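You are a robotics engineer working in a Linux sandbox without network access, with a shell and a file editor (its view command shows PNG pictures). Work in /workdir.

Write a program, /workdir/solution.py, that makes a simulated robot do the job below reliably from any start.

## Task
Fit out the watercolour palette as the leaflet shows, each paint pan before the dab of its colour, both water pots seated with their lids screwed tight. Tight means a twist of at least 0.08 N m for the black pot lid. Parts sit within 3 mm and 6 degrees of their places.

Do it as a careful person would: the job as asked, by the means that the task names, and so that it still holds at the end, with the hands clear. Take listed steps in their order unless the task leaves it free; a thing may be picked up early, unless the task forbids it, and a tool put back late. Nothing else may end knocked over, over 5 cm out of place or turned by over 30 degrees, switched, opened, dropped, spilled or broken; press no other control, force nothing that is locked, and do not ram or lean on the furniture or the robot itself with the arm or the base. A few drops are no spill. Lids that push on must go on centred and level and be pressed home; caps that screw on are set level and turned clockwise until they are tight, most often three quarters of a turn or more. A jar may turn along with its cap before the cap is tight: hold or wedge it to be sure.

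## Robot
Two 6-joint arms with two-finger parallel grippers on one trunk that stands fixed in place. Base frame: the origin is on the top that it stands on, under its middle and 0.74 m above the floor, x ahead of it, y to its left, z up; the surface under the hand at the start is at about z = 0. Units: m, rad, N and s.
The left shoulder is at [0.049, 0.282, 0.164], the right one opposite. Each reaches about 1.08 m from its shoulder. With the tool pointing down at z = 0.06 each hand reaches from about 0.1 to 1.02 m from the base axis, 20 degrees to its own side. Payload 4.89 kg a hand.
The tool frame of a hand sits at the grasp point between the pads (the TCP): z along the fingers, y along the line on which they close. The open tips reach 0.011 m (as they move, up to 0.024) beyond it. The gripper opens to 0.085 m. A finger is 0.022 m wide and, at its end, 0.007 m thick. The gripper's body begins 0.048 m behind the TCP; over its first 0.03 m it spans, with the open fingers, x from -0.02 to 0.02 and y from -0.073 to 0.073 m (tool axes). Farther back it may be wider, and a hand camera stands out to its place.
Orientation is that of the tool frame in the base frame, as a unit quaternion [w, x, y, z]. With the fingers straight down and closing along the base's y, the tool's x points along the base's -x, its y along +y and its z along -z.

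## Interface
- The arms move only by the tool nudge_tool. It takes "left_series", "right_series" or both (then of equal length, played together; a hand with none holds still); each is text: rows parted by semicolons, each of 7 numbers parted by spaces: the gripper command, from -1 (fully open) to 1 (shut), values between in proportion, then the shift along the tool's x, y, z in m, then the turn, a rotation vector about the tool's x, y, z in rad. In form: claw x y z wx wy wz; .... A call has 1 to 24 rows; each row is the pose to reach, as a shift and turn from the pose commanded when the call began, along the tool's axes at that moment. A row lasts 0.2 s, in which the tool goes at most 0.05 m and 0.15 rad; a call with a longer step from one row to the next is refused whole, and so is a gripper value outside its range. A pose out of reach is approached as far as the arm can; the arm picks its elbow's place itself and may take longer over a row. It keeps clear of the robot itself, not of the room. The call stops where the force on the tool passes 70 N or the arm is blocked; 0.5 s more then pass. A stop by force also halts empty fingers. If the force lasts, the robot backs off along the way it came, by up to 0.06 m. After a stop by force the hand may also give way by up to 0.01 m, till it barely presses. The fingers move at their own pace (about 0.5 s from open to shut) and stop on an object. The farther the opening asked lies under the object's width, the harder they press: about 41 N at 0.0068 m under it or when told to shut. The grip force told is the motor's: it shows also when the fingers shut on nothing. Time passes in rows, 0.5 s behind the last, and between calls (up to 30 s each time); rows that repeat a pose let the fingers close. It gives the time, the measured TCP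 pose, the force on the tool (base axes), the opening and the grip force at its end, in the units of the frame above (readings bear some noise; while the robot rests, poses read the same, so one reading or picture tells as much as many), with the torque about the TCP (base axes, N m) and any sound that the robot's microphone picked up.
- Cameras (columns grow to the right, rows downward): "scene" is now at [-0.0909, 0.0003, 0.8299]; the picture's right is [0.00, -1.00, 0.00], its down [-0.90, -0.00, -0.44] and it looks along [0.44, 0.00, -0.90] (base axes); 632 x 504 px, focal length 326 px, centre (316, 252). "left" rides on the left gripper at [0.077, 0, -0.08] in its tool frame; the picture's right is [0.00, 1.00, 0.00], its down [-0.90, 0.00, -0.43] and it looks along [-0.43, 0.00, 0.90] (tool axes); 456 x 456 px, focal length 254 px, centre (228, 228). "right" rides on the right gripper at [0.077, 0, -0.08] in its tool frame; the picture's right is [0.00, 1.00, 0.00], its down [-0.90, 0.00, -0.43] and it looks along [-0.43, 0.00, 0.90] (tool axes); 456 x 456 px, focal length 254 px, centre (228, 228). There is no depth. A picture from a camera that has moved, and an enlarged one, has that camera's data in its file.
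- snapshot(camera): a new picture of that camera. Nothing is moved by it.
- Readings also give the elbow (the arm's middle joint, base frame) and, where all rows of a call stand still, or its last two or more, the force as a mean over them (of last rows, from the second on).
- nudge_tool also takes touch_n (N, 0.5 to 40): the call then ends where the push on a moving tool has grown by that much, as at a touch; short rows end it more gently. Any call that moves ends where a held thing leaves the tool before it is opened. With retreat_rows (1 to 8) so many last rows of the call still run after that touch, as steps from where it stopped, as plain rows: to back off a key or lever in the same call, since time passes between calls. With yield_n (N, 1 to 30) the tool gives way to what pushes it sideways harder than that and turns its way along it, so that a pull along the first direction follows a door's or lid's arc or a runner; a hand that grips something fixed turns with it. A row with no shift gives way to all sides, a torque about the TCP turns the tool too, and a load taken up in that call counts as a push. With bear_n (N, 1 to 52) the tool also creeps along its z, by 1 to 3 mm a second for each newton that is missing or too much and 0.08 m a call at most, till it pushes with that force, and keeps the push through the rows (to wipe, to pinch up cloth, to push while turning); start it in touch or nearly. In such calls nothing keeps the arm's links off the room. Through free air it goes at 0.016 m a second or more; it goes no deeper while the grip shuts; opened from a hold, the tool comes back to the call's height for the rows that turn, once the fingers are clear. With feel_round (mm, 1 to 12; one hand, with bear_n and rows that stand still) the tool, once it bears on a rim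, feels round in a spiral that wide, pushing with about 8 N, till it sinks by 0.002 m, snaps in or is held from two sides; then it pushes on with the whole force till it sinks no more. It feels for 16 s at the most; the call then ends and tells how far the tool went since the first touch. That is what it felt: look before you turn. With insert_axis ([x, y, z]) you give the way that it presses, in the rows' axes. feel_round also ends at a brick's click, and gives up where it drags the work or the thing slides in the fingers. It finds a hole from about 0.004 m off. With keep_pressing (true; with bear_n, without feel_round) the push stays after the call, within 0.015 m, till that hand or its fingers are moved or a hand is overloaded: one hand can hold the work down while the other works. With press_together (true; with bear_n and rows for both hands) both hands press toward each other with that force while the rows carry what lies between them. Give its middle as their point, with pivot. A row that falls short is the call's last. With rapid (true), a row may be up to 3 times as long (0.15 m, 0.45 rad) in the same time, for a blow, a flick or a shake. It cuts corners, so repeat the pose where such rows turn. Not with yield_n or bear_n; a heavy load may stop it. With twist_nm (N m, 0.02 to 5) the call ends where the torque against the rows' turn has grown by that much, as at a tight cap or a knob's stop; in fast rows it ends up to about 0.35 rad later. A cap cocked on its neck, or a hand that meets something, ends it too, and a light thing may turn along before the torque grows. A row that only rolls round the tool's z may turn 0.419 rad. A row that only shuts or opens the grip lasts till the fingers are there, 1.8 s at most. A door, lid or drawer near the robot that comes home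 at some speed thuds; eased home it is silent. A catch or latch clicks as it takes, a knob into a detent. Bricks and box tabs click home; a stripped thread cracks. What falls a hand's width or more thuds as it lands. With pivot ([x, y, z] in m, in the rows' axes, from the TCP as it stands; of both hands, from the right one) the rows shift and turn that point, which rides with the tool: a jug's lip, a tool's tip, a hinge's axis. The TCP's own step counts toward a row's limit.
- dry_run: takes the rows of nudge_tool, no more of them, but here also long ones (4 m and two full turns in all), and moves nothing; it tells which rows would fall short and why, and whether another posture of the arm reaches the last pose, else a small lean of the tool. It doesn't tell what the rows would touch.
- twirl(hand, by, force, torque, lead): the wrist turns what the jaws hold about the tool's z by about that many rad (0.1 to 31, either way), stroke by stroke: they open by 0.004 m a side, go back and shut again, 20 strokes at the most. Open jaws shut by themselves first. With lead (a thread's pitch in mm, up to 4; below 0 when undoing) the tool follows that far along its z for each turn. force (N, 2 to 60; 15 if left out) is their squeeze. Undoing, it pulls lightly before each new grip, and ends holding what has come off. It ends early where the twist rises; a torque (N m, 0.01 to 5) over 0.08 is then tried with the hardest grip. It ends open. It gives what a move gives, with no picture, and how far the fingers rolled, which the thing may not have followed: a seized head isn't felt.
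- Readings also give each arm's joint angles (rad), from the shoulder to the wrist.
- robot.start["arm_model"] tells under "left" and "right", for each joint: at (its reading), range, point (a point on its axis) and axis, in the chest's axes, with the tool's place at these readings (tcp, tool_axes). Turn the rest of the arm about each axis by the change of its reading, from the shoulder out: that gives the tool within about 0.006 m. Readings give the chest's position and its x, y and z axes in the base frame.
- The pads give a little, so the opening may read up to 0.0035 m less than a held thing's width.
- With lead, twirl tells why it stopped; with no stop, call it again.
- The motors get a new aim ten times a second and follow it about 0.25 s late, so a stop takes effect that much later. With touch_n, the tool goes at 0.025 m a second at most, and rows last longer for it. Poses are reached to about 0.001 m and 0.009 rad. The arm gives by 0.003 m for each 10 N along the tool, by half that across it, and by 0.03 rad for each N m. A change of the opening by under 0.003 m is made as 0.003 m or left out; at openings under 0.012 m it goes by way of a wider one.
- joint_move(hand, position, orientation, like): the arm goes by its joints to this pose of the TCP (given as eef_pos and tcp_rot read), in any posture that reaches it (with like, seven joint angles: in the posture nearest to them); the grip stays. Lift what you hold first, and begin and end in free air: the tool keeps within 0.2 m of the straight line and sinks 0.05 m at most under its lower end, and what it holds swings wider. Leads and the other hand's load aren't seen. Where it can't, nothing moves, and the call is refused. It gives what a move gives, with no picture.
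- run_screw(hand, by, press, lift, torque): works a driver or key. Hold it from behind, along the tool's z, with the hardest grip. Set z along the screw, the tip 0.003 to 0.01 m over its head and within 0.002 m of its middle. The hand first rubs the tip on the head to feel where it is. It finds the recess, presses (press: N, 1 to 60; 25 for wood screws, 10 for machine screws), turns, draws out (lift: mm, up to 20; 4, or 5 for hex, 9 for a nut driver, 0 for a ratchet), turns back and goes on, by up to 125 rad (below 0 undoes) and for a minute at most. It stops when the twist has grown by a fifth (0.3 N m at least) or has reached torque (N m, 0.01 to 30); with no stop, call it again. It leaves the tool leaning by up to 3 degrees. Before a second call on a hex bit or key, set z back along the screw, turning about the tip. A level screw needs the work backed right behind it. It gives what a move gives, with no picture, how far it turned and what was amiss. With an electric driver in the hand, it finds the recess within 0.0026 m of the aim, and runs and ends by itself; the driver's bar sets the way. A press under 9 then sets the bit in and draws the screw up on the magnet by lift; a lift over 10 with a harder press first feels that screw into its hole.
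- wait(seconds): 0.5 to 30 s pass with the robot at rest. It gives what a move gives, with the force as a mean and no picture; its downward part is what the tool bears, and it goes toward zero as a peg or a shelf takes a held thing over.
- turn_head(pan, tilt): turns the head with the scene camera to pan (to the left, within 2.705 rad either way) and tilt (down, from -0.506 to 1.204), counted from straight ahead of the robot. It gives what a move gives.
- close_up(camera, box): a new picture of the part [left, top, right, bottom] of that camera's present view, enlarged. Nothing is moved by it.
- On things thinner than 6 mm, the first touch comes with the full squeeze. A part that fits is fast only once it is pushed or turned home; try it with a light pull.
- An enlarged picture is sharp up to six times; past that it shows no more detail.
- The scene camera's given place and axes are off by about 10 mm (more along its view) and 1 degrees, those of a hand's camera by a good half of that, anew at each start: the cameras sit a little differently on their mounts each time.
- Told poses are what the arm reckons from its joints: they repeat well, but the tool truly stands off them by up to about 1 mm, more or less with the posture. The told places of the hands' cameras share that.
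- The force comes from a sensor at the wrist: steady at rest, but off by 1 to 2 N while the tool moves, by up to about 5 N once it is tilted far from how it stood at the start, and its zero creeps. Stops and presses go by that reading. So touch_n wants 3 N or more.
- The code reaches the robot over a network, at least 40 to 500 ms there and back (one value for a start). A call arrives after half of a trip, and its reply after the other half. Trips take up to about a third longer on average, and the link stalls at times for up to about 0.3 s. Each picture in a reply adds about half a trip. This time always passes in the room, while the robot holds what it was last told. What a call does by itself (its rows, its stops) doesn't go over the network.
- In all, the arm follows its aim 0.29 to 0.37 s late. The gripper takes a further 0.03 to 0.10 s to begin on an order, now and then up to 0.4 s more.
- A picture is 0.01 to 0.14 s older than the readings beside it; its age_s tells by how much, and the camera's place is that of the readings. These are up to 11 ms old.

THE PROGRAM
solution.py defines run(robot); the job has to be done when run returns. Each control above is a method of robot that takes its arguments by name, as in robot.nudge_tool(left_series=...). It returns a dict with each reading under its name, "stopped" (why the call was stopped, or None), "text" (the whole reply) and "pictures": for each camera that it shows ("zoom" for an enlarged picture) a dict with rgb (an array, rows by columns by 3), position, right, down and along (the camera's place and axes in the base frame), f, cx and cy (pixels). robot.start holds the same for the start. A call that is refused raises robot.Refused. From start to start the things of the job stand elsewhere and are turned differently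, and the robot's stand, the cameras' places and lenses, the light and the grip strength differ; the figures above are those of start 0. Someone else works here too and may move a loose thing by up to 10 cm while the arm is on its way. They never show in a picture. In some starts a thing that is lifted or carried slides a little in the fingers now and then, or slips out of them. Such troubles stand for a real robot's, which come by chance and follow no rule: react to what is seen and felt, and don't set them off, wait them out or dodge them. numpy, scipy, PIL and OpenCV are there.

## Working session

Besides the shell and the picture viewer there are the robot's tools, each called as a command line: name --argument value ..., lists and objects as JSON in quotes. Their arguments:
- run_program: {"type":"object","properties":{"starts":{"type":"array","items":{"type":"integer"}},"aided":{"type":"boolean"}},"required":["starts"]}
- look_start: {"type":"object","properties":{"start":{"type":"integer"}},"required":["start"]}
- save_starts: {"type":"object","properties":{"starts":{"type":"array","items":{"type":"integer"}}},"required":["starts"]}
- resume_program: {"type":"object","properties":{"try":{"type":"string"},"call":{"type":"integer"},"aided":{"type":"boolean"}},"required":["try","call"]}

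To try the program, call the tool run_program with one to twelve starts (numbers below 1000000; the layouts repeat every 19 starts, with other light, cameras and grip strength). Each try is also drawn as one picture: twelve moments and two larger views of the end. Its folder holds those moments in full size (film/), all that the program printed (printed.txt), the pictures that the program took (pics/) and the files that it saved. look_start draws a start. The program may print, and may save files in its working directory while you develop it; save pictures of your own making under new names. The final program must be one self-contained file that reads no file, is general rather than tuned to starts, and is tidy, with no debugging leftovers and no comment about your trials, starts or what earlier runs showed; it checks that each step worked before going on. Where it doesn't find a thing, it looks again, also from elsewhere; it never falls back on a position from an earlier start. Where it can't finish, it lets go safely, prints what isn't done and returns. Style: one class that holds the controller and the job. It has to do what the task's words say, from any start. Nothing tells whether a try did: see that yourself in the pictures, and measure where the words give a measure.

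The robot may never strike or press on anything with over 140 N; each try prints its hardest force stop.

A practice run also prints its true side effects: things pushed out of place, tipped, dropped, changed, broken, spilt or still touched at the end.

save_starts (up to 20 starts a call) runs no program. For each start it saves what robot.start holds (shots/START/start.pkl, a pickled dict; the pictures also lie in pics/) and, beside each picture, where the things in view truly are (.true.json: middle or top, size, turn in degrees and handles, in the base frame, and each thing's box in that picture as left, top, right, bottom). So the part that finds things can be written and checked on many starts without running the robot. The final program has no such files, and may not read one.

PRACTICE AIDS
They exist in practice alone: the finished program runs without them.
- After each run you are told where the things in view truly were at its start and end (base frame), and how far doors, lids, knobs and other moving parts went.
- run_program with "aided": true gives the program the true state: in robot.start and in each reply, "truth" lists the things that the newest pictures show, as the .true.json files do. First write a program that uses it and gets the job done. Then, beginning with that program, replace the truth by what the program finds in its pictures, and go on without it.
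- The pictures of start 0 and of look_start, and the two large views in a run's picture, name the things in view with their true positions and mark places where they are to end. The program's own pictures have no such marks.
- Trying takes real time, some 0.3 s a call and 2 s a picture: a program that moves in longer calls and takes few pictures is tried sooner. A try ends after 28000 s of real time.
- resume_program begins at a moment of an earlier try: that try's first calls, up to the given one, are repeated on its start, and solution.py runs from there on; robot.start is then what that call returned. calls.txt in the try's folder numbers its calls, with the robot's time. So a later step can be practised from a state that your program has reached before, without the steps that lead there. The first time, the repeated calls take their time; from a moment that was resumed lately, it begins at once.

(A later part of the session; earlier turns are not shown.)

```bash
cd /workdir; cat src/20_motion.py src/30_setup.py
```

```text
    # ------------------------------------------------------------------- motion

    def measured(self, hand):
        w, x, y, z = self.reading[f"{hand}_tcp_rot"]
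        return frame(self.reading[f"{hand}_eef_pos"], Rotation.from_quat([x, y, z, w]).as_matrix())

    @staticmethod
    def tip_length(opening):
        """How far the finger tips reach beyond the grasp point."""
        return np.sqrt(0.0575 ** 2 - (opening / 2 - 0.0055) ** 2) - 0.033

    def series(self, hand, poses, opening):
        """The poses as the text of a call, with turns that count on past half a circle."""
        claw, rows, turned = np.clip(1 - 2 * opening / FULL_OPENING, -1, 1), [], NONE
        for step in (inverse(self.aim[hand]) @ pose for pose in poses):
            short = turn_vector(step[:3, :3])
            turned = min(short, short - 2 * np.pi * unit(short), key=lambda vector: np.linalg.norm(vector - turned))
            rows.append(np.r_[claw, step[:3, 3], turned])
        return {f"{hand}_series": ";".join(" ".join(f"{value:.5f}" for value in row) for row in rows)}

    def play(self, hand, poses, opening=None, **options):
        """Runs the hand through the poses, one a row. Returns why it was stopped, or None."""
        if opening is not None:
            self.opening[hand] = opening
        poses = list(poses)
        while poses:
            rows = MAX_ROWS
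            while max(np.linalg.norm(turn_vector(self.aim[hand][:3, :3].T @ pose[:3, :3])) for pose in poses[:rows]) > 3.0:
                rows -= 1
            now, poses = poses[:rows], poses[rows:]
            reply = self.robot.nudge_tool(**self.series(hand, now, self.opening[hand]), **options)
            self.reading.update(reply)
            short = np.linalg.norm(self.measured(hand)[:3, 3] - now[-1][:3, 3]) > 0.01
            if reply["stopped"] or short:
                self.aim[hand] = self.measured(hand)
                return reply["stopped"] or "fell short"
            self.aim[hand] = now[-1]
        return None

    def settle(self, hand):
        """Waits until the hand stands still, and counts further moves from where it then is."""
        for _ in range(6):
            before = self.measured(hand)
            self.reading.update(self.robot.wait(seconds=0.5))
            if np.abs(self.measured(hand) - before)[:3].max(0) @ (0.1, 0.1, 0.1, 1) < 0.0008:
                break
        self.aim[hand] = self.measured(hand)

    @staticmethod
    def posture(hand, poses):
        """How the arm stands at a pose, or at each of many, and whether it gets there. Its joints count from its base."""
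        side, across, axis = SIDE[hand], poses[..., :3, 0], poses[..., :3, 2]
        wrist = poses[..., :3, 3] - HAND_LENGTH * axis - ARM_BASE * (1, side, 1)
        distance = np.hypot(wrist[..., 0], wrist[..., 1])
        heading = np.arctan2(wrist[..., 1], wrist[..., 0]) + side * np.arcsin(WRIST_OFFSET / np.maximum(distance, WRIST_OFFSET))
        ahead = np.stack([np.cos(heading), np.sin(heading), 0 * heading], -1)
        link = unit(np.cross(axis, np.cross(Z, ahead)))
        joint = wrist - WRIST_LINK * link
        out, up = (joint * ahead).sum(-1), joint[..., 2]
        bend = np.arccos(np.clip((out ** 2 + up ** 2 - UPPER_ARM ** 2 - FOREARM ** 2) / (2 * UPPER_ARM * FOREARM), -1, 1))
        lean = (np.arctan2(out, up) - np.arctan2(FOREARM * np.sin(bend), UPPER_ARM + FOREARM * np.cos(bend)))[..., None]
        roll = np.arctan2((np.cross(link, across) * axis).sum(-1), -(link * across).sum(-1))
        fine = (distance > WRIST_OFFSET + 0.03) & (0.32 < bend) & (bend < ELBOW_LIMIT) & (np.abs(roll) < ROLL_LIMIT)
        return SimpleNamespace(heading=heading, roll=roll, fine=fine, inward=side * np.cross(ahead, Z), joint=joint, wrist=wrist,
                               elbow=UPPER_ARM * (np.sin(lean) * ahead + np.cos(lean) * Z))

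    def limbs(self, hand, poses, opening):
        """The rods that make up an arm from its foot to its finger tips, each as two ends and a radius."""
        arm, base = self.posture(hand, poses), ARM_BASE * (1, SIDE[hand], 1)
        inward, elbow, joint = arm.inward, arm.elbow, arm.joint
        links = [(-0.164 * Z, -0.125 * Z, 0.0755), (-0.1 * Z, 0.02 * Z, 0.06), (0.038 * inward, 0.158 * inward, 0.06),
                 (0.138 * inward, 0.138 * inward + 0.94 * elbow, 0.05), (elbow + 0.027 * inward, elbow + 0.147 * inward, 0.055),
                 (elbow + 0.007 * inward, joint - 0.127 * inward, 0.038), (joint - 0.147 * inward, joint - 0.007 * inward, 0.04),
                 (joint, arm.wrist, 0.04)]
        crossbars = [(0.072, 0, -0.106, 0.01), (0, 0.037 + 0.27 * opening, -0.062, 0.006),
                     (0, opening / 2 + 0.008, 0, -0.002), (0, opening / 2 + 0.002, 0.026, -0.015)]
        gripper = [(-0.26 * Z, -0.088 * Z, 0.042)] + [((x, -y, z), (x, y, z), radius) for x, y, z, radius in crossbars]
        return ([(base + start, base + end, radius) for start, end, radius in links]
                + [(poses[..., :3, :] @ np.r_[start, 1], poses[..., :3, :] @ np.r_[end, 1], radius) for start, end, radius in gripper])

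    def elbow_room(self, hand, poses, opening):
        """For each pose, the arm's spare room toward itself, the mast, the other arm where it is parked, and the walls."""
        own = self.limbs(hand, poses, opening)
        rods = own + MAST + self.limbs(OTHER[hand], frame(PARKING[OTHER[hand]], DOWN), FULL_OPENING)
        starts, ends = (np.stack(np.broadcast_arrays(*(rod[k] for rod in rods)), 1).astype(np.float32) for k in (0, 1))
        radii, spans = np.float32([rod[2] for rod in rods]), ends - starts
        room = np.full(len(poses), np.inf)
        for index in range(3, len(own)):
            apart = np.r_[:min(index - 2, 6), len(own):len(rods)]
            points = starts[:, [index]] + np.float32(span(0.5, 0.25) + 0.5)[:, None] * spans[:, [index]]
            gaps = rod_distances(points, starts[:, apart], spans[:, apart]) - radii[apart] - SELF_MARGIN
            walls = [(wall.level - points @ wall.outward).min(1) for wall in self.walls]
            room = np.minimum(room, np.min([gaps.min((1, 2))] + walls, axis=0) - radii[index])
        return room

    def bearing(self, hand, pose):
        """The tool's lean and its yaw, the latter counted the way that the wrist can turn."""
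        lean = swing(-Z, pose[:3, 2])
        upright = turn(-lean) @ pose[:3, :3] @ DOWN
        yaw = np.arctan2(upright[1, 0], upright[0, 0])
        posture = self.posture(hand, pose)
        near = posture.heading + posture.roll
        return np.r_[lean, near + wrap(yaw - near)]

    def glide(self, hand, start, end, step=ROW_SHIFT):
        """The rows of an eased move that keeps the wrist away from the arm's own base."""
        bearings = self.bearing(hand, start), self.bearing(hand, end)
        base = ARM_BASE * (1, SIDE[hand], 1)

        def wrist_offset(pose):
            return (pose[:3, 3] - HAND_LENGTH * pose[:3, 2] - base) * (1, 1, 0)

        nearest = min(np.linalg.norm(wrist_offset(start)), np.linalg.norm(wrist_offset(end)), 0.3)

        def at(share):
            bearing = bearings[0] + share * (bearings[1] - bearings[0])
            pose = frame(start[:3, 3] + share * (end[:3, 3] - start[:3, 3]), turn(bearing[:3]) @ turn(bearing[3] * Z) @ DOWN)
            offset = wrist_offset(pose)
            return shifted(pose, unit(offset) * max(0, nearest - np.linalg.norm(offset)))

        rows = max(np.linalg.norm(end[:3, 3] - start[:3, 3]) / step, np.linalg.norm(bearings[1] - bearings[0]) / ROW_TURN)
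        for count in itertools.count(int(rows) + 1):
            paces = np.ones(count + 1)
            paces[[0, -1]] = 0.5
            poses = [start] + [at(share) for share in np.cumsum(paces) / paces.sum()]
            moves = [inverse(before) @ after for before, after in zip(poses, poses[1:])]
            if all(np.linalg.norm(move[:3, 3]) < 0.049 and np.trace(move[:3, :3]) > 1 + 2 * np.cos(0.147) for move in moves):
                return poses[1:]

    def in_reach(self, hand, poses, opening):
        """Asks the robot whether the arm can follow the poses without meeting the robot itself."""
        picks = np.unique(np.linspace(0, len(poses) - 1, min(len(poses), MAX_ROWS)).round().astype(int))
        try:
            reply = self.robot.dry_run(**self.series(hand, [poses[k] for k in picks], opening))
        except self.robot.Refused:
            return False
        return "fall short" not in reply["text"]

    # ------------------------------------------------------------------ the room

    @staticmethod
    def outline(kind):
        """Points whose hull is a part's solid."""
        half = SIZE[kind] / 2
        if kind in ("lid", "dish"):
            return np.vstack([edge_oval(z * Z, half[0], 16)[:, :3] for z in (-half[2], half[2])])
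        return grid([-1, 1], [-1, 1], [-1, 1]) * half

    @staticmethod
    def filling(kind):
        """Points spread through a part's box."""
        return grid(*(span(half, min(half, 0.012)) for half in SIZE[kind] / 2))

    @staticmethod
    def cells(points):
        return np.clip(((points[..., :2] - MAP_CORNER.astype(np.float32)) / MAP_CELL).astype(np.int32), 0, np.array(MAP_SHAPE) - 1)

    def height_map(self, parts):
        """The heights of the furnishings and of the given parts."""
        heights = np.zeros(MAP_SHAPE, np.float32)

        def block(points):
            cells = self.cells(points)
            low, high = cells.min(0), cells.max(0) + 1
            patch = np.zeros(high - low, np.float32)
            cv2.fillConvexPoly(patch, cv2.convexHull((cells - low)[:, ::-1].astype(np.int32)), float(points[:, 2].max()))
            area = heights[low[0]:high[0], low[1]:high[1]]
            np.maximum(area, patch, out=area)

        def slab(pose, x, y, length, width, top):
            block(carry(pose, grid([x - length / 2, x + length / 2], [y - width / 2, y + width / 2], [top])))

        for x, y, radius, top in ROBOT_FEET:
            block(edge_oval((x, y, top), radius, 16)[:, :3])
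        for mat in self.mats.values():
            slab(mat, 0, 0, *MAT_SIZE, 0)
        slab(self.palette, 0, 0, *PALETTE_SIZE, 0)
        rests = self.cradles + [self.palette @ frame((x, y, 0)) for x, y in BRUSH_PLACES.values()]
        for rest, way in itertools.product(rests, (-1, 1)):
            slab(rest, way * REST_OFFSET, 0, 0.008, 0.020, REST_TOP)
        depth, top = LEAFLET_SLOPE * np.sin(LEAFLET_LEAN), LEAFLET_SLOPE * np.cos(LEAFLET_LEAN)
        for share in np.linspace(0, 1, 21):
            slab(self.leaflet, depth, 0, 2 * depth * (1 - share) + 0.02, LEAFLET_WIDTH + 0.02, share * top + 0.015)
        for wall in self.walls:
            slab(frame(wall.level * wall.outward, turn(swing(X, wall.outward))), 0.1, 0, 0.2, 1.8, 2.0)
        for part in parts:
            block(carry(part.pose, self.outline(part.kind)))
        return heights

    def others(self, *parts):
        return [other for other in self.parts if all(other is not part for part in parts)]

    def hand_points(self, opening):
        """Points on the fingers, and points on the rest of the hand, in the tool's frame."""
        half, tip = opening / 2, self.tip_length(opening)
        fingers = [grid(span(0.011, 0.0055), half + np.array([0, 0.004, 0.0075]), tip - np.array([0, 0.007, 0.015, 0.024]))]
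        body = [grid(span(0.014, 0.014), half + np.array([0, 0.007, 0.014]), [tip - 0.032]),
                grid(span(0.015, 0.015), half + np.array([0, 0.014, 0.028]), [tip - 0.044]),
                grid(span(0.02, 0.02), [0, 0.02, 0.04, 0.056, 0.073], [-0.048, -0.078]),
                grid([0.04, 0.06, 0.08, 0.098], [0, 0.024], [-0.068, -0.09, -0.115])]
        body += [edge_oval(z * Z, radius, 12)[:, :3] for z, radius in ((-0.08, 0.04), (-0.13, 0.042), (-0.18, 0.045), (-0.24, 0.06), (-0.29, 0.05))]
        return [np.vstack([points, points * (1, -1, 1)]) for points in (np.vstack(fingers), np.vstack(body))]

    def headroom(self, heights, poses, points):
        """For each pose, how far the points that ride on the tool stay above the height map at the least."""
        poses = np.asarray(poses, np.float32).reshape(-1, 4, 4)
        world = points.astype(np.float32) @ poses[:, :3, :3].transpose(0, 2, 1) + poses[:, None, :3, 3]
        cells = self.cells(world)
        return (world[..., 2] - heights[cells[..., 0], cells[..., 1]]).min(1)

    @staticmethod
    def widened(heights, margin):
        size = 2 * int(round(margin / MAP_CELL)) + 1
        return cv2.dilate(heights, cv2.getStructuringElement(cv2.MORPH_ELLIPSE, (size, size)))

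    def routes(self, hand, start, goal, opening, heights, points):
        """Ways up, across and down to the goal that clear the height map, the walls and the robot, the lowest first."""
        heights = self.widened(heights, 0.008)
        if np.linalg.norm((goal - start)[:2, 3]) > 0.03:
            heights = np.maximum(heights, TALLEST_PART)
        low = min(start[2, 3], goal[2, 3])
        ends = min(self.headroom(heights, [start, goal], points).min(), 0.005) - 0.002
        tightest = min(self.elbow_room(hand, np.array([start, goal]), opening).min(), 0.004) - 0.002
        for lift, detour in itertools.product((0, 0.01, 0.02, 0.03, 0.045, 0.07, 0.11, 0.17, 0.3), (0, 0.06, 0.14)):
            stops = [shifted(pose, max(0, low + lift - pose[2, 3]) * Z) for pose in (start, goal)]
            if detour:
                pulls = [(ROOMY_SPOT * (1, SIDE[hand], 1) - stop[:3, 3]) * (1, 1, 0) for stop in stops]
                stops[1:1] = [shifted(stop, unit(pull) * min(np.linalg.norm(pull), detour)) for stop, pull in zip(stops, pulls)]
            across = [pose for leg in zip(stops, stops[1:]) for pose in self.glide(hand, *leg, step=0.012)]
            if self.headroom(heights, across, points).min() < 0.005:
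                continue
            legs = [self.glide(hand, *leg) for leg in zip([start] + stops, stops + [goal]) if not np.allclose(*leg)]
            poses = np.array([pose for leg in legs for pose in leg] + [goal])
            if (self.headroom(heights, poses, points).min() > ends and self.posture(hand, poses).fine.all()
                    and self.elbow_room(hand, poses, opening).min() > tightest):
                yield poses

    def go(self, hand, goal, opening=None):
        """Takes the hand, with what it holds, to a pose through free air. Returns whether it got there."""
        opening = self.opening[hand] if opening is None else opening
        if not self.posture(hand, goal).fine or self.elbow_room(hand, goal[None], opening)[0] < 0:
            return False
        if not self.parked[OTHER[hand]] and not self.park(OTHER[hand]):
            return False
        return self.travel(hand, goal, opening)

    def travel(self, hand, goal, opening):
        points = self.hand_points(opening) + self.hand_points(self.reading[f"{hand}_gripper_width"])
        if self.load is not None:
            points.append(carry(inverse(self.load.grip), self.filling(self.load.part.kind)))
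        heights = self.height_map(self.others(self.load and self.load.part))
        for poses in itertools.islice(self.routes(hand, self.aim[hand], goal, opening, heights, np.vstack(points)), 5):
            if self.in_reach(hand, poses, opening):
                self.parked[hand] = False
                return self.play(hand, poses, opening) is None
        return False

    def park(self, hand):
        self.parked[hand] = self.travel(hand, frame(PARKING[hand], DOWN), self.opening[hand])
        return self.parked[hand]

    # ---------------------------------------------------------- finding the scene

    def clear_the_view(self):
        """Raises both hands over everything on the table and sets them aside."""
        for hand in SIDE:
            start, aside = self.aim[hand], frame(PARKING[hand], DOWN)
            raised = shifted(start, max(0, aside[2, 3] - start[2, 3]) * Z)
            self.parked[hand] = self.play(hand, self.glide(hand, start, raised) + self.glide(hand, raised, aside)) is None

    def overview(self):
        """The scene camera's whole view, and an enlarged one of the work."""
        whole = self.photo("scene")
        self.head_camera = whole.told
        return whole, self.photo("scene", grid([0.1, 0.6], [-0.5, 0.56], [0]))

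    def find_palette(self, view):
        """The palette's pose as a view of the scene camera has it, and how well it fits."""
        pose, _ = self.find_flat("board", np.array([0.32, 0.03, PALETTE_TOP]), (0.2, 0.26), np.radians(range(0, 360, 4)), [view])
        both = [pose, pose @ frame(NONE, turn(np.pi * Z))]
        both = [self.fit(self.models["palette"], pose, [view], (0.008, 0.005, 0.003, 0.002), [1, 1, 0.02, 0.02, 0.02, 1]) for pose in both]
        scores = [self.agreement(self.models["palette"], pose, [view], 0.001) for pose in both]
        return both[np.argmax(scores)], max(scores)

    @staticmethod
    def levelled(pose, height):
        return frame((*pose[:2, 3], height), turn(np.arctan2(pose[1, 0], pose[0, 0]) * Z))

    def look_from(self, hand, eye, target):
        """The tool pose that has the camera at the eye and the target clear of the fingers."""
        rotation = turn(swing(DOWN @ unit(np.array([-0.17, 0, 1])), unit(target - eye))) @ DOWN
        return frame(eye - rotation @ inverse(self.mount[hand])[:3, 3], rotation)

    def sight_palette(self, view):
        """The palette's pose as one view of a hand's camera has it, and how well it fits."""
        model = self.models["palette"]
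        guesses = [self.palette @ frame(NONE, turn(yaw * Z)) for yaw in span(0.06, 0.02)]
        best = self.search(model, guesses, grid(span(0.036, 0.003), span(0.036, 0.003), span(0.008, 0.008)), [view], 0.002)[0]
        poses = [self.fit(model, best @ frame(columns * PAN_PITCH * X), [view], (0.005, 0.004, 0.003, 0.002, 0.0015, 0.001),
                          [1, 1, 1, 0.03, 0.03, 1]) for columns in (-1, 0, 1)]
        scores = [self.agreement(model, pose, [view], 0.001) for pose in poses]
        return poses[np.argmax(scores)], max(scores)

    def calibrate(self, hand):
        """Finds how a hand's camera sits on its mount, from views of the palette. Returns these views."""
        middle, views, sightings = self.palette[:3, 3], [], []
        for yaw, offset, height in ((-1.0, (0.0, 0.06), 0.24), (-0.3, (-0.03, -0.07), 0.16), (0.4, (0.03, 0.07), 0.17),
                                    (1.1, (0.0, -0.06), 0.24), (0.7, (0.0, 0.0), 0.28), (-0.6, (0.0, 0.0), 0.28)):
            rotation = turn(-SIDE[hand] * (yaw + 0.4) * Z) @ DOWN
            if len(views) < 4 and self.go(hand, frame(middle + rotation @ (-0.02 - offset[0], offset[1], -height), rotation), FULL_OPENING):
                self.settle(hand)
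                view = self.hide_fingers(self.photo(hand))
                pose, score = self.sight_palette(view)
                if score > 0.8:
                    views.append(view)
                    sightings.append(inverse(view.pose) @ pose)
        if len(views) < 3:
            return []
        correction, palette = self.solve_mount(views, sightings)
        if max(gap(view.told @ correction @ seen, palette)[0] for view, seen in zip(views, sightings)) > 0.004:
            return []
        self.correction[hand], self.palette = correction, palette
        for view, seen in zip(views, sightings):
            view.pose = self.palette @ inverse(seen)
        return views

    def solve_mount(self, views, sightings):
        """The camera's correction and the palette's pose that make all sightings of it agree."""
        corners = grid([-0.12, 0.12], [-0.09, 0.09], [0])

        def unpack(values):
            return frame(values[:3], turn(values[3:6])), self.palette @ frame((*values[6:8], 0), turn(values[8] * Z))

        def misses(values):
            correction, palette = unpack(values)
            errors = [carry(view.told @ correction @ seen, corners) - carry(palette, corners) for view, seen in zip(views, sightings)]
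            return np.r_[np.ravel(errors) / 0.0005, values[:3] / 0.008, values[3:6] / 0.012]

        return unpack(least_squares(misses, np.zeros(9), x_scale=1e-3, loss="soft_l1", f_scale=2).x)

    def find_furnishings(self, pan, tilt):
        """Finds the palette with its dabs, the leaflet's stand, the two mats and the walls. Returns whether it did."""
        self.clear_the_view()
        self.reading.update(self.robot.turn_head(pan=pan, tilt=tilt))
        whole, view = self.overview()
        seen, score = self.find_palette(view)
        if score < 0.4:
            return False
        self.palette = self.levelled(seen, PALETTE_TOP)
        self.leaflet, _ = self.find_flat("leaflet", np.array([0.56, 0.04, 0]), (0.15, 0.25), span(0.5, 0.035), [whole])
        self.make_slots(self.calibrate("left"))
        if any(slot.kind == "pan" and slot.tint is None for slot in self.slots) or not self.calibrate("right"):
            return False
        self.correction["scene"] = inverse(view.told) @ self.palette @ inverse(seen) @ view.pose
        for picture in (whole, view):
            picture.pose = picture.told @ self.correction["scene"]
        self.leaflet = self.fit(self.models["leaflet"], self.leaflet, [whole], (0.025, 0.015, 0.008, 0.004), LEVEL)
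        for hand, side in SIDE.items():
            middle = np.array([0.33, self.palette[1, 3] + side * 0.33, MAT_TOP])
            self.mats[hand], _ = self.find_flat("mat", middle, (0.1, 0.1), span(0.5, 0.035), [view])
        table, score = self.find_flat("table", np.array([0.33, 0.03, 0]), (0.1, 0.15), span(0.1, 0.02), [whole])
        self.walls = [SimpleNamespace(outward=table[:3, :3] @ side, level=table[:3, 3] @ table[:3, :3] @ side + half - WALL_MARGIN)
                      for side, half in zip(WALL_SIDES, np.divide(TABLE_SIZE, 2))]
        return score > 0.25

    def make_slots(self, views):
        """Lists the places on the palette in the leaflet's order, each pan's with the colour of its dab."""
        def add(name, kind, x, y, bottom, tint=None, colour=None, base=None):
            self.slots.append(SimpleNamespace(name=name, kind=kind, place=frame((x, y, bottom + SIZE[kind][2] / 2)),
                                              tint=tint, colour=colour, base=base, loose=kind == "lid", part=None, tries=0))

        self.slots = []
        dab, strip = grid(span(0.006, 0.002), span(0.002, 0.001), [0]), grid([-0.0135, 0.0135], [-0.004, -0.003, 0.003, 0.004], [0])
        for number, (x, y) in enumerate(PAN_PLACES):
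            tint = self.tint(views, self.palette @ frame((x, y + DAB_OFFSET, 0)), dab, strip)
            add(f"paint pan {number + 1}", "pan", x, y, -SEAT_DEPTH["pan"], tint=tint)
        for number, (x, y) in enumerate(POT_PLACES):
            add(f"water pot {number + 1}", "pot", x, y, -SEAT_DEPTH["pot"])
        for pot in self.slots[-2:]:
            add(f"lid of {pot.name}", "lid", *pot.place[:2, 3], POT_BODY - SEAT_DEPTH["pot"], base=pot)
        for colour, (x, y) in BRUSH_PLACES.items():
            add(f"{colour} brush", "brush", x, y, -SEAT_DEPTH["brush"], colour=colour)
        for number, (x, y) in enumerate(DISH_PLACES):
            add(f"mixing dish {number + 1}", "dish", x, y, -SEAT_DEPTH["dish"])

    def move_palette(self, pose):
        """Notes a new pose of the palette, and with it of the parts that sit in it."""
        for slot in self.slots:
            if slot.part:
                slot.part.pose = pose @ inverse(self.palette) @ slot.part.pose
        self.palette = pose

    def follow_palette(self, hand, views):
        """Notes where the views show the palette. Where they miss it, looks for it afresh and returns False."""
        model = self.models["pockets"]
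        if len(self.support(model, self.palette, views)) < 80 * len(views):
            return True
        guesses = [self.palette @ frame(NONE, turn(yaw * Z)) for yaw in span(0.06, 0.02)]
        guesses = [self.palette, self.search(model, guesses, grid(span(0.014, 0.002), span(0.014, 0.002), [0]), views, 0.0012)[0]]
        poses = [self.fit(model, guess, views, (0.003, 0.002, 0.0015, 0.001, 0.0007), [1, 1, 0.0005, 0.002, 0.002, 1]) for guess in guesses]
        scores = [self.agreement(model, pose, views, 0.0007) for pose in poses]
        if max(scores) > 0.55:
            self.move_palette(self.levelled(poses[np.argmax(scores)], PALETTE_TOP))
            return True
        self.park(hand)
        pose, score = self.find_palette(self.without(self.overview()[1:], self.others(self.load and self.load.part))[0])
        if score > 0.4:
            self.move_palette(self.levelled(pose, PALETTE_TOP))
        return False
```

```bash
cd /workdir; cat src/40_detect.py src/45_stock.py src/50_plan.py
```

```text
    # ------------------------------------------------------------ finding the parts

    def over_palette(self, points):
        return (np.abs(carry(inverse(self.palette), points)[..., :2]) < np.array(PALETTE_SIZE) / 2).all(-1)

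    def showing(self, kind, pose):
        """A part's model but for the edges that are sunk in the palette."""
        points = carry(pose, self.models[kind][:, :3])
        return self.models[kind][(points[:, 2] > PALETTE_TOP - 0.002) | ~self.over_palette(points)]

    @staticmethod
    def aligned(kind, pose, reference):
        """Among the poses of a part that look the same, the one that is turned least from the reference."""
        if kind in ("pan", "pot"):
            spins = [pose @ frame(NONE, turn(quarters * np.pi / 2 * Z)) for quarters in range(0, 4, 2 if kind == "pan" else 1)]
            return min(spins, key=lambda spin: gap(spin, reference)[1])
        axis = 0 if kind == "brush" else 2
        return frame(pose[:3, 3], turn(swing(reference[:3, axis], pose[:3, axis])) @ reference[:3, :3])

    def near(self, kind, pose, place, leeway=1.0):
        """Whether a part at a pose counts as sitting in a place."""
        distance, angle = gap(self.aligned(kind, pose, place), place)
        tilt = angle_between(pose[:3, 2], Z) if kind in POCKETED else 0
        return max(distance / SEAT_SHIFT, angle / SEAT_TURN, tilt / SEAT_TILT) < leeway

    def busy_spots(self, views, middle, radius):
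        """The places around a point where the views show edges that run more ways than one."""
        xs, ys = middle[0] + span(radius, 0.002), middle[1] + span(radius, 0.002)
        points = grid(xs, ys, [0.02]).reshape(len(xs), len(ys), 3)
        total, seen = 0, 0
        for view in views:
            scale = view.focal / np.linalg.norm(middle - view.pose[:3, 3])
            field = self.edge_field(view, 0.0002 * scale)
            field = np.dstack([field, np.maximum(np.linalg.norm(field, axis=2) - 0.1, 0)])
            pixels = self.project(view, points)
            field = cv2.GaussianBlur(sample(cv2.GaussianBlur(field, (0, 0), 0.001 * scale), pixels), (0, 0), 6)
            clear = sample(view.clear, pixels)
            total, seen = total + clear * (field[..., 2] - 0.6 * np.linalg.norm(field[..., :2], axis=2)), seen + clear
        bustle = total / np.maximum(seen, 1)
        peaks = (bustle == cv2.dilate(bustle, np.ones((7, 7)))) & (bustle > 0.015)
        return points[peaks][np.argsort(-bustle[peaks])] * (1, 1, 0)

    @staticmethod
    def attitudes(kind, upright):
        """Rotations that a part may be found in: upright, or else leaning, on its side or overturned."""
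        def spins(degrees, step):
            return [turn(angle * Z) for angle in np.radians(np.arange(0, degrees, step))]

        if kind == "brush":
            return spins(360, 5) if upright else [spin @ turn(tilt * Y) for spin in spins(360, 6) for tilt in (-0.15, 0.15)]
        own = {"pan": spins(180, 15), "pot": spins(90, 15)}.get(kind, [np.eye(3)])
        if upright:
            return own
        leaning = [turn(0.42 * spin[:, 0]) @ other for spin in spins(360, 45) for other in own]
        lying = [spin @ turn(np.pi / 2 * axis) for spin in spins(360, 15) for axis in ((X, Y) if kind == "pan" else (X,))]
        return leaning + lying + [turn(np.pi * X) @ other for other in own]

    def colour_at(self, view, points, normal):
        """The median colour of points on a face, or None where the view doesn't show it."""
        pixels = self.project(view, points)[None]
        seen = sample(view.clear, pixels)[0] > 0.99
        if seen.sum() < 0.3 * len(points) or unit(view.pose[:3, 3] - points.mean(0)) @ normal < 0.2:
            return None
        return np.median(sample(view.image, pixels)[0][seen], axis=0) + 2

    def tint(self, views, pose, paint, white):
        """A paint's colour against the white beside it, from the view with the least sheen."""
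        pairs = [[self.colour_at(view, carry(pose, points), pose[:3, 2]) for points in (paint, white)] for view in views]
        tints = [colour / reference for colour, reference in pairs if colour is not None and reference is not None]
        return min(tints, key=np.sum, default=None)

    def pan_tint(self, pose, views):
        rim = edge_rectangle(0.0075 * Z, SIZE["pan"][:2] - 0.001, 0.002)[:, :3]
        return self.tint(views, pose, grid(span(0.006, 0.002), span(0.01, 0.002), [0.007]), rim)

    def paint_side_up(self, pose, views):
        """A pan's pose or that pose turned over, whichever has its top where the paint is."""
        both = [pose, pose @ frame(NONE, turn(np.pi * Y))]
        tints = [self.pan_tint(pose, views) for pose in both]
        return both[np.argmin([0.85 if tint is None else tint.min() for tint in tints])]

    def hue(self, pose, views):
        """The shares of red, green and blue in the middle of a part, and its brightness against its surroundings."""
        colours, shades = [], []
        for view in views:
            ray = unit(view.pose[:3, 3] - pose[:3, 3])
            colour = self.colour_at(view, carry(pose, grid(span(0.012, 0.002), span(0.002, 0.002), span(0.002, 0.002))), ray)
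            around = self.colour_at(view, pose[:3, 3] + edge_oval(NONE, 0.035, 24)[:, :3], ray)
            if colour is not None and around is not None:
                colours.append(colour / colour.sum())
                shades.append(colour.sum() / around.sum())
        return (np.mean(colours, axis=0), min(shades)) if colours else (np.full(3, np.nan), np.nan)

    def judged(self, kind, pose, views):
        """A sighting: how much speaks for a part at a pose, and its colour where that matters."""
        support = self.support(self.showing(kind, pose), pose, views, 0.0008)
        (red, green, blue), shade = self.hue(pose, views)
        tint = self.pan_tint(pose, views) if kind == "pan" else None
        plausible = {"pan": tint is None or tint.min() < 0.85,
                     "brush": max(red, blue) > 0.42 and green < 0.33 and min(red, blue) < 0.27,
                     "pot": max(red, green, blue) < 0.41,
                     "dish": max(red, green, blue) < 0.43 and shade > 0.75,
                     "lid": max(red, green, blue) < 0.43 and shade < 0.85}[kind]
        likelihood = 0.85 if kind not in ("pan", "brush") and pose[2, 2] < -0.5 else 1
        return SimpleNamespace(
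            kind=kind, pose=pose, plausible=plausible, doubts=0, agreement=support.sum() / max(len(support), 25),
            evidence=likelihood * (support - 0.45).sum() / len(self.models[kind]) / len(views),
            tints=[tint] if tint is not None and plausible and pose[2, 2] > 0.7 else [],
            colour=("red" if red > blue else "blue") if kind == "brush" else None)

    def best_guess(self, kind, spot, upright, views, ground):
        """The best sighting of a part that rests near a spot."""
        model, outline, reach = self.models[kind], self.outline(kind), 0.036 if kind == "brush" else 0.018
        cells = self.cells(spot + grid(span(0.024, 0.006), span(0.024, 0.006), [0]))
        levels = [level for level in (0, MAT_TOP, PALETTE_TOP) if np.isclose(ground[cells[:, 0], cells[:, 1]], level, atol=0.002).any()]
        if kind == "brush":
            levels += [level + REST_FLOOR for level in levels]
        shifts = grid(span(reach, 0.003), span(reach, 0.003), levels or [0])
        poses = [frame(spot - (outline @ rotation[2]).min() * Z, rotation) for rotation in self.attitudes(kind, upright)]
        poses = self.search(model[::2], poses, shifts, views, 0.0012)[:2 if upright else 6]
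        if kind == "brush":
            poses += [poses[0] @ frame(way * X, turn(np.pi * Z)) for way in (-0.038, -0.02, -0.008)]
        leeway = [0.005, 0.005, 0.002, 0.1, 0.1, 0.2]
        poses = [self.fit(model, pose, views, (0.003, 0.002), leeway) for pose in poses]
        if kind == "pan":
            poses = [self.paint_side_up(pose, views) for pose in poses]
        poses = [self.fit(self.showing(kind, pose), pose, views, (0.0015, 0.001), leeway) for pose in poses]
        if kind == "brush":
            poses = [self.aligned(kind, pose, self.levelled(pose, 0)) for pose in poses]
        return max((self.judged(kind, pose, views) for pose in poses), key=lambda sighting: (sighting.plausible, sighting.evidence))

    @staticmethod
    def distance_to(part, point):
        """How far a point lies from a part's core, seen from above."""
        core = max(SIZE[part.kind][0] - SIZE[part.kind][1], 0) / 2
        offset = (point - part.pose[:3, 3]) * (1, 1, 0)
        return np.linalg.norm((offset - part.pose[:3, 0] * np.clip(offset @ part.pose[:3, 0], -core, core))[:2])

    def overlap(self, first, second):
        room = 0.4 * (SIZE[first.kind][:2].min() + SIZE[second.kind][:2].min())
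        return min(self.distance_to(first, second.pose[:3, 3]), self.distance_to(second, first.pose[:3, 3])) < room

    def find_parts(self, views, middle, radius, wanted):
        """Sightings of parts around a point, but for the known ones. Wanted counts them by kind."""
        ground, known, found, doubtful = self.height_map([]), self.parts, [], []

        def missing():
            return [kind for kind, count in wanted.items() if sum(part.kind == kind for part in found) < count]

        def accept(sighting):
            if sighting.kind in missing() and not any(self.overlap(sighting, part) for part in known + found):
                found.append(sighting)

        for upright, tries in ((True, 40), (False, 24)):
            rest = self.without(views, known + found)
            for spot, kind in itertools.product(self.busy_spots(rest, middle, radius)[:tries], wanted):
                if kind in missing() and all(self.distance_to(part, spot) > 0.5 * SIZE[part.kind][1] for part in known + found):
                    sighting = self.best_guess(kind, spot, upright, rest, ground)
                    if not sighting.plausible:
                        continue
                    if sighting.agreement > 0.8 and sighting.evidence > (0.22 if upright else 0.16):
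                        accept(sighting)
                    elif sighting.evidence > 0.11 and all(gap(sighting.pose, pose)[0] > 0.005 for pose in self.phantoms):
                        doubtful.append(sighting)
        for sighting in sorted(doubtful, key=lambda sighting: -sighting.evidence):
            accept(sighting)
        return found

    # -------------------------------------------------------------- taking stock

    def look_around(self, hand, target, radius):
        """Views of the surroundings of a point from three sides, and from other sides each time."""
        height, views = 0.15 + 1.15 * radius, []
        region = target + edge_oval(NONE, radius, 24)[:, :3]
        spin = turn(0.7 * sum(np.linalg.norm(earlier - target) < 0.05 for earlier in self.surveyed) * Z)
        self.surveyed.append(target)
        for ahead, aside in ((-0.1, -0.42), (0.4, -0.05), (0.05, 0.3), (0.35, -0.4), (0.35, 0.3), (0.0, -0.7), (0.6, 0.0), (0.0, 0.0)):
            eye = target + height * spin @ (ahead, SIDE[hand] * aside, 1)
            if len(views) < 3 and self.go(hand, self.look_from(hand, eye, target), FULL_OPENING):
                self.settle(hand)
                views.append(self.hide_fingers(self.photo(hand, region, 2)))
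        return views

    def missing(self):
        """How many parts of each kind there should be besides the ones known."""
        counts = {kind: count - sum(part.kind == kind for part in self.parts) for kind, count in self.stock.items()}
        return {kind: count for kind, count in counts.items() if count > 0}

    def slot_of(self, part):
        return next((slot for slot in self.slots if slot.part is part), None)

    def forget(self, part):
        self.parts = self.others(part)
        if self.slot_of(part):
            self.slot_of(part).part = None

    def confirm(self, part, views):
        """Checks that a part is still where it was, and forgets it if it isn't."""
        slot = self.slot_of(part)
        if slot and any(other.base is slot and other.part for other in self.slots):
            return
        nearby = [other for other in self.others(part) if self.distance_to(other, part.pose[:3, 3]) < 0.1 and not self.overlap(part, other)]
        views, model = self.without(views, nearby), self.showing(part.kind, part.pose)
        pose = self.fit(model, part.pose, views, (0.002, 0.0015, 0.001), [0.005, 0.005, 0.002, 0.05, 0.05, 0.1])
        support = self.support(model, pose, views, 0.0008)
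        if len(support) < 25:
            return
        if support.mean() < (0.4 if slot else 0.55):
            self.forget(part)
        elif not slot:
            part.pose = self.aligned(part.kind, pose, part.pose)
        elif support.mean() > 0.7 and not self.near(part.kind, pose, self.place_of(slot), 1.25):
            slot.part, part.pose = None, pose

    def take_stock(self, views, middle, radius, kinds):
        """Brings the list of parts up to date around a point."""
        for part in list(self.parts):
            if np.linalg.norm((part.pose[:3, 3] - middle)[:2]) < radius:
                self.confirm(part, views)
        wanted = {kind: count for kind, count in self.missing().items() if kind in kinds}
        for part in self.find_parts(views, middle, radius, wanted):
            self.parts.append(part)
            if part.kind == "brush" and not self.over_palette(part.pose[:3, 3]) and part.pose[2, 3] > MAT_TOP + 0.01:
                self.cradles.append(self.levelled(part.pose, MAT_TOP))

    def survey_mat(self, hand, kinds):
        """Finds a mat more exactly, and the parts on and around it."""
        views = self.look_around(hand, self.mats[hand][:3, 3], 0.215)
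        if len(views) < 2:
            return
        mat, score = self.find_flat("mat", self.mats[hand][:3, 3], (0.05, 0.05), span(0.5, 0.035), views)
        if score > 0.4:
            for view in views:
                view.pose = mat @ inverse(self.fit(self.models["mat"], mat, [view], (0.003, 0.002, 0.0015, 0.001), LEVEL)) @ view.pose
            self.mats[hand] = mat
        self.take_stock(views, self.mats[hand][:3, 3], 0.22, kinds)

    def survey(self, point, radius):
        """Takes stock around a point, with the hand on its side."""
        middle = point * (1, 1, 0) + MAT_TOP * Z
        hand = min(SIDE, key=lambda hand: 0.1 * self.parked[hand] - SIDE[hand] * (middle[1] - 0.03))
        views = self.look_around(hand, middle, radius)
        if len(views) > 1:
            self.follow_palette(hand, self.without(views, self.parts))
            self.take_stock(views, middle, radius, STOCK)

    def survey_about(self, part):
        """Takes stock as far around a part's last place as it may have been moved."""
        self.survey(part.pose[:3, 3], 0.115 + SIZE[part.kind][0] / 2)

    def search_table(self, kind):
        """Looks for the missing parts of a kind: where it looked last, on the mats and then everywhere."""
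        spots = [self.surveyed[-1], "left", "right", self.palette[:3, 3]] + list(grid([0.22, 0.48], [0.5, 0.2, -0.2, -0.5], [0]))
        for spot in spots:
            if kind not in self.missing():
                return
            if isinstance(spot, str):
                self.survey_mat(spot, STOCK)
            else:
                self.survey(spot, 0.2)
        self.stock[kind] -= self.missing().get(kind, 0)

    # ----------------------------------------------------------------- planning

    def possible_grips(self, kind):
        """Ways to hold a part, in sets of equal width and firmness: tool poses in the part's frame, and their flaws."""
        half = SIZE[kind] / 2
        if kind == "pan":
            axes, core = [(Y, 0), (X, 0.4), (Z, 0.8)], grid(*(span(0.9 * extent, 0.0015) for extent in half))
        elif kind == "pot":
            axes, core = [(Y, 0), (X, 0)], grid(span(0.01, 0.002), span(0.01, 0.002), np.arange(-0.016, 0.007, 0.0015))
        elif kind == "brush":
            axes, core = [(turn(roll * X) @ Y, 0) for roll in span(0.5, 0.25)], grid(span(0.008, 0.002), [0], span(0.004, 0.001))
        else:
            axes, core = [(turn(yaw * Z) @ Y, 0) for yaw in np.radians(range(0, 180, 15))], grid([0], [0], span(half[2], 0.0005))
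            axes += [(Z, 1.0)] if kind == "lid" else []
        sets, asides = {}, (0, -0.005, 0.005, -0.0085, 0.0085, -0.012, 0.012) if kind == "pan" else (0, -0.005, 0.005)
        for (axis, flaw), way in itertools.product(axes, (1, -1)):
            width = 2 * half[1] if kind in ("lid", "dish", "brush") and axis[2] < 0.9 else 2 * half @ axis
            first = unit(np.cross(np.cross(Z, axis), axis)) if axis[2] < 0.9 else X
            for pitch in np.radians(range(-50, 51, 10) if kind == "brush" else range(-180, 180, 10)):
                approach = turn(pitch * axis) @ first
                rotation = np.c_[np.cross(way * axis, approach), way * axis, approach]
                local = core @ rotation
                for aside, depth in itertools.product(asides, GRIP_DEPTHS[kind]):
                    cover = np.mean((np.abs(local[:, 0] - aside) < 0.0095) & (local[:, 2] < depth))
                    firm = cover > (0.3 if abs(aside) < 0.006 else 0.15) and depth > (0.003 if kind == "brush" else -0.002)
                    if cover > 0.03:
                        grip = frame(rotation @ (aside, 0, depth - self.tip_length(width)), rotation)
                        weakness = 2 * (1 - cover) + 20 * abs(aside) if firm else 0.2 / cover
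                        sets.setdefault((round(width, 4), firm), []).append((grip, flaw + weakness))
        return [SimpleNamespace(width=width, firm=firm, poses=np.array([grip for grip, _ in grips]),
                                flaws=np.array([flaw for _, flaw in grips])) for (width, firm), grips in sets.items()]

    def surroundings(self, parts):
        """Height maps widened by the margins that the fingers and the hand need, and by ampler ones."""
        heights = self.height_map(parts)
        return [self.widened(heights, margin) for margin in (0.002, 0.004, 0.010)]

    def hardship(self, hand, tools, width, surroundings):
        """For each tool pose, how awkward it is to hold something of a width there; infinite where it can't be done."""
        tight, medium, ample = surroundings
        cost = np.full(len(tools), np.inf)
        lean = np.arccos(np.clip(-tools[:, 2, 2], -1, 1))
        raised = tools.copy()
        raised[:, 2, 3] += HOVER
        index = np.flatnonzero((lean < 1.2) & self.posture(hand, tools).fine & self.posture(hand, raised).fine)
        fingers, body = (np.vstack(points) for points in zip(self.hand_points(width), self.hand_points(width + GRIP_PLAY)))
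        for heights, points, least in ((tight, fingers, 0.0012), (medium, body, 0.003)):
            index = index[self.headroom(heights, tools[index], points) > least]
        if not len(index):
            return cost
        room = np.minimum(*(self.elbow_room(hand, poses[index], width + GRIP_PLAY) for poses in (tools, raised)))
        cost[index] = (lean[index] ** 2 + 0.02 * self.posture(hand, tools[index]).roll ** 2
                       + np.where(room > 0.003, 0.5 * (room < 0.012), np.inf)
                       + 0.6 * (self.headroom(medium, tools[index], fingers) < 0.0012)
                       + 0.5 * (self.headroom(ample, tools[index], body) < 0.008))
        return cost

    def shunned(self, hand, tools):
        """Which of the tool poses resemble one that the arm has failed to get to."""
        like = np.zeros(len(tools), bool)
        for other, pose in self.failures:
            if other == hand:
                near = np.linalg.norm(tools[:, :3, 3] - pose[:3, 3], axis=1) < 0.02
                like |= near & ((tools[:, :3, :3] * pose[:3, :3]).sum((1, 2)) > 1 + 2 * np.cos(0.2))
        return like

    def takings(self, hand, kind, pose, surroundings, firm=True):
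        """The firm or else the slight grips by which a hand can take a part at a pose, with their costs."""
        sets = []
        for grips in (grips for grips in self.grips[kind] if grips.firm == firm):
            tools = pose @ grips.poses
            costs = grips.flaws + 0.5 * self.hardship(hand, tools, grips.width, surroundings)
            usable = np.isfinite(costs) & ~self.shunned(hand, tools)
            sets.append(SimpleNamespace(width=grips.width, poses=grips.poses[usable], costs=costs[usable]))
        return sets

    def best_move(self, hand, takings, goals, surroundings, most_lean):
        """The best way to bring a part to one of the goals without changing the grip, or None."""
        best = None
        for grips, goal in itertools.product(takings, goals):
            tools = goal @ grips.poses
            index = np.flatnonzero((-tools[:, 2, 2] > np.cos(most_lean)) & (grips.costs < (best.cost if best else np.inf)))
            index = index[~self.shunned(hand, tools[index])]
            costs = grips.costs[index] + self.hardship(hand, tools[index], grips.width, surroundings)
            if costs.min(initial=np.inf) < (best.cost if best else np.inf):
                best = SimpleNamespace(hand=hand, goal=goal, grip=grips.poses[index[costs.argmin()]], width=grips.width,
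                                       cost=costs.min(), slot=None)
        return best

    def place_of(self, slot):
        """The pose that a part has when it sits in a slot."""
        return self.palette @ slot.place

    def landing_of(self, slot):
        """The pose in which a part is set into a slot: a lid rests higher until it is screwed down."""
        return shifted(self.place_of(slot), THREAD_TRAVEL * slot.loose * Z)

    def free_spots(self, part, near):
        """A few level places on or by the mats with room around them, the best first."""
        heights = self.height_map(self.others(part))
        room = 0.5 * np.linalg.norm(SIZE[part.kind][:2]) + 0.008
        level = self.widened(heights, room) + self.widened(-heights, room) < 0.001
        free = cv2.distanceTransform((heights < MAT_TOP + 0.001).astype(np.uint8), cv2.DIST_L2, 3) * MAP_CELL
        spots = np.vstack([carry(mat, grid(span(0.18, 0.01), span(0.18, 0.01), [0])) for mat in self.mats.values()])
        rows, columns = self.cells(spots).T
        spots[:, 2] = heights[rows, columns]
        reach = np.min([np.linalg.norm((spots - ARM_BASE * (1, side, 1))[:, :2], axis=1) for side in SIDE.values()], axis=0)
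        merit = np.minimum(free[rows, columns], 0.08) - 0.1 * np.linalg.norm(spots - near, axis=1) - np.maximum(0.3 - reach, 0)
        merit[~level[rows, columns] | (spots[:, 2] > MAT_TOP + 0.001)] = -np.inf
        chosen = []
        while len(chosen) < 5 and np.isfinite(merit.max()):
            chosen.append(spots[merit.argmax()])
            merit[np.linalg.norm(spots - chosen[-1], axis=1) < 0.07] = -np.inf
        return chosen

    def standing(self, kind, spot, rotation):
        """The pose of a part that touches the level of a spot."""
        return frame(spot - (self.outline(kind) @ rotation[2]).min() * Z, rotation)

    def come_to_rest(self, kind, pose):
        """The pose that a part takes when it is let go, upright if it leans only a little."""
        if pose[2, 2] < 0.7:
            return pose
        spot = np.r_[pose[:2, 3], carry(pose, self.outline(kind))[:, 2].min()]
        return self.standing(kind, spot, turn(swing(pose[:3, 2], Z)) @ pose[:3, :3])

    def stages(self, kind, spot, tilt):
        """Poses in which a part can be set down at a spot, at any yaw and tilted either way."""
        tilts = [tilt * way * axis for way in (1, -1) for axis in ((X, Y) if kind == "pan" else (Y,))] if tilt else [NONE]
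        return [self.standing(kind, spot, turn(yaw * Z) @ turn(tilt)) for yaw in np.radians(range(0, 360, 30)) for tilt in tilts]

    def plan(self, part, slot):
        """The next move that brings a part nearer its slot: into it, or to where it can be taken better."""
        kind, load = part.kind, self.load
        hands = ["left", "right"] if kind == "pan" else ["right", "left"]
        around = self.surroundings(self.others(part))
        at_slot = self.surroundings(self.others(part, slot.base and slot.base.part))
        count = {"pan": 2, "pot": 4, "brush": 1}.get(kind, 12)
        goals = [self.landing_of(slot) @ frame(NONE, turn(2 * np.pi * k / count * Z)) for k in range(count)]
        ready = part.pose[2, 2] > 0.7 and (kind != "pan" or part.tints) and not (load and load.setbacks > 2)
        tilts = [0, 0.3, 0.55] * int(part.pose[2, 2] > -0.7) + [np.pi / 2] * int(part.pose[2, 2] < 0.7)

        def into_slot(hand, takings):
            return self.best_move(hand, takings, goals, at_slot, 0.7 if kind == "brush" else 0.45)

        for firm, hand in [(True, load.hand)] if load else itertools.product((True, False), hands):
            if load:
                takings = [SimpleNamespace(width=load.width, poses=load.grip[None], costs=np.zeros(1))]
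            else:
                takings = self.takings(hand, kind, part.pose, around, firm)
            if not any(len(grips.costs) for grips in takings):
                continue
            move = ready and firm and into_slot(hand, takings)
            if move:
                move.slot = slot
                return move
            for tilt, spot in itertools.product(tilts, self.free_spots(part, part.pose[:3, 3])):
                moves = [self.best_move(hand, takings, [stage], around, 1.15) for stage in self.stages(kind, spot, tilt)]
                for move in sorted(filter(None, moves), key=lambda move: move.cost)[:3]:
                    rest = self.come_to_rest(kind, move.goal)
                    if rest[2, 2] < 0.7 or any(into_slot(other, self.takings(other, kind, rest, around)) for other in hands):
                        return move
        return None
```

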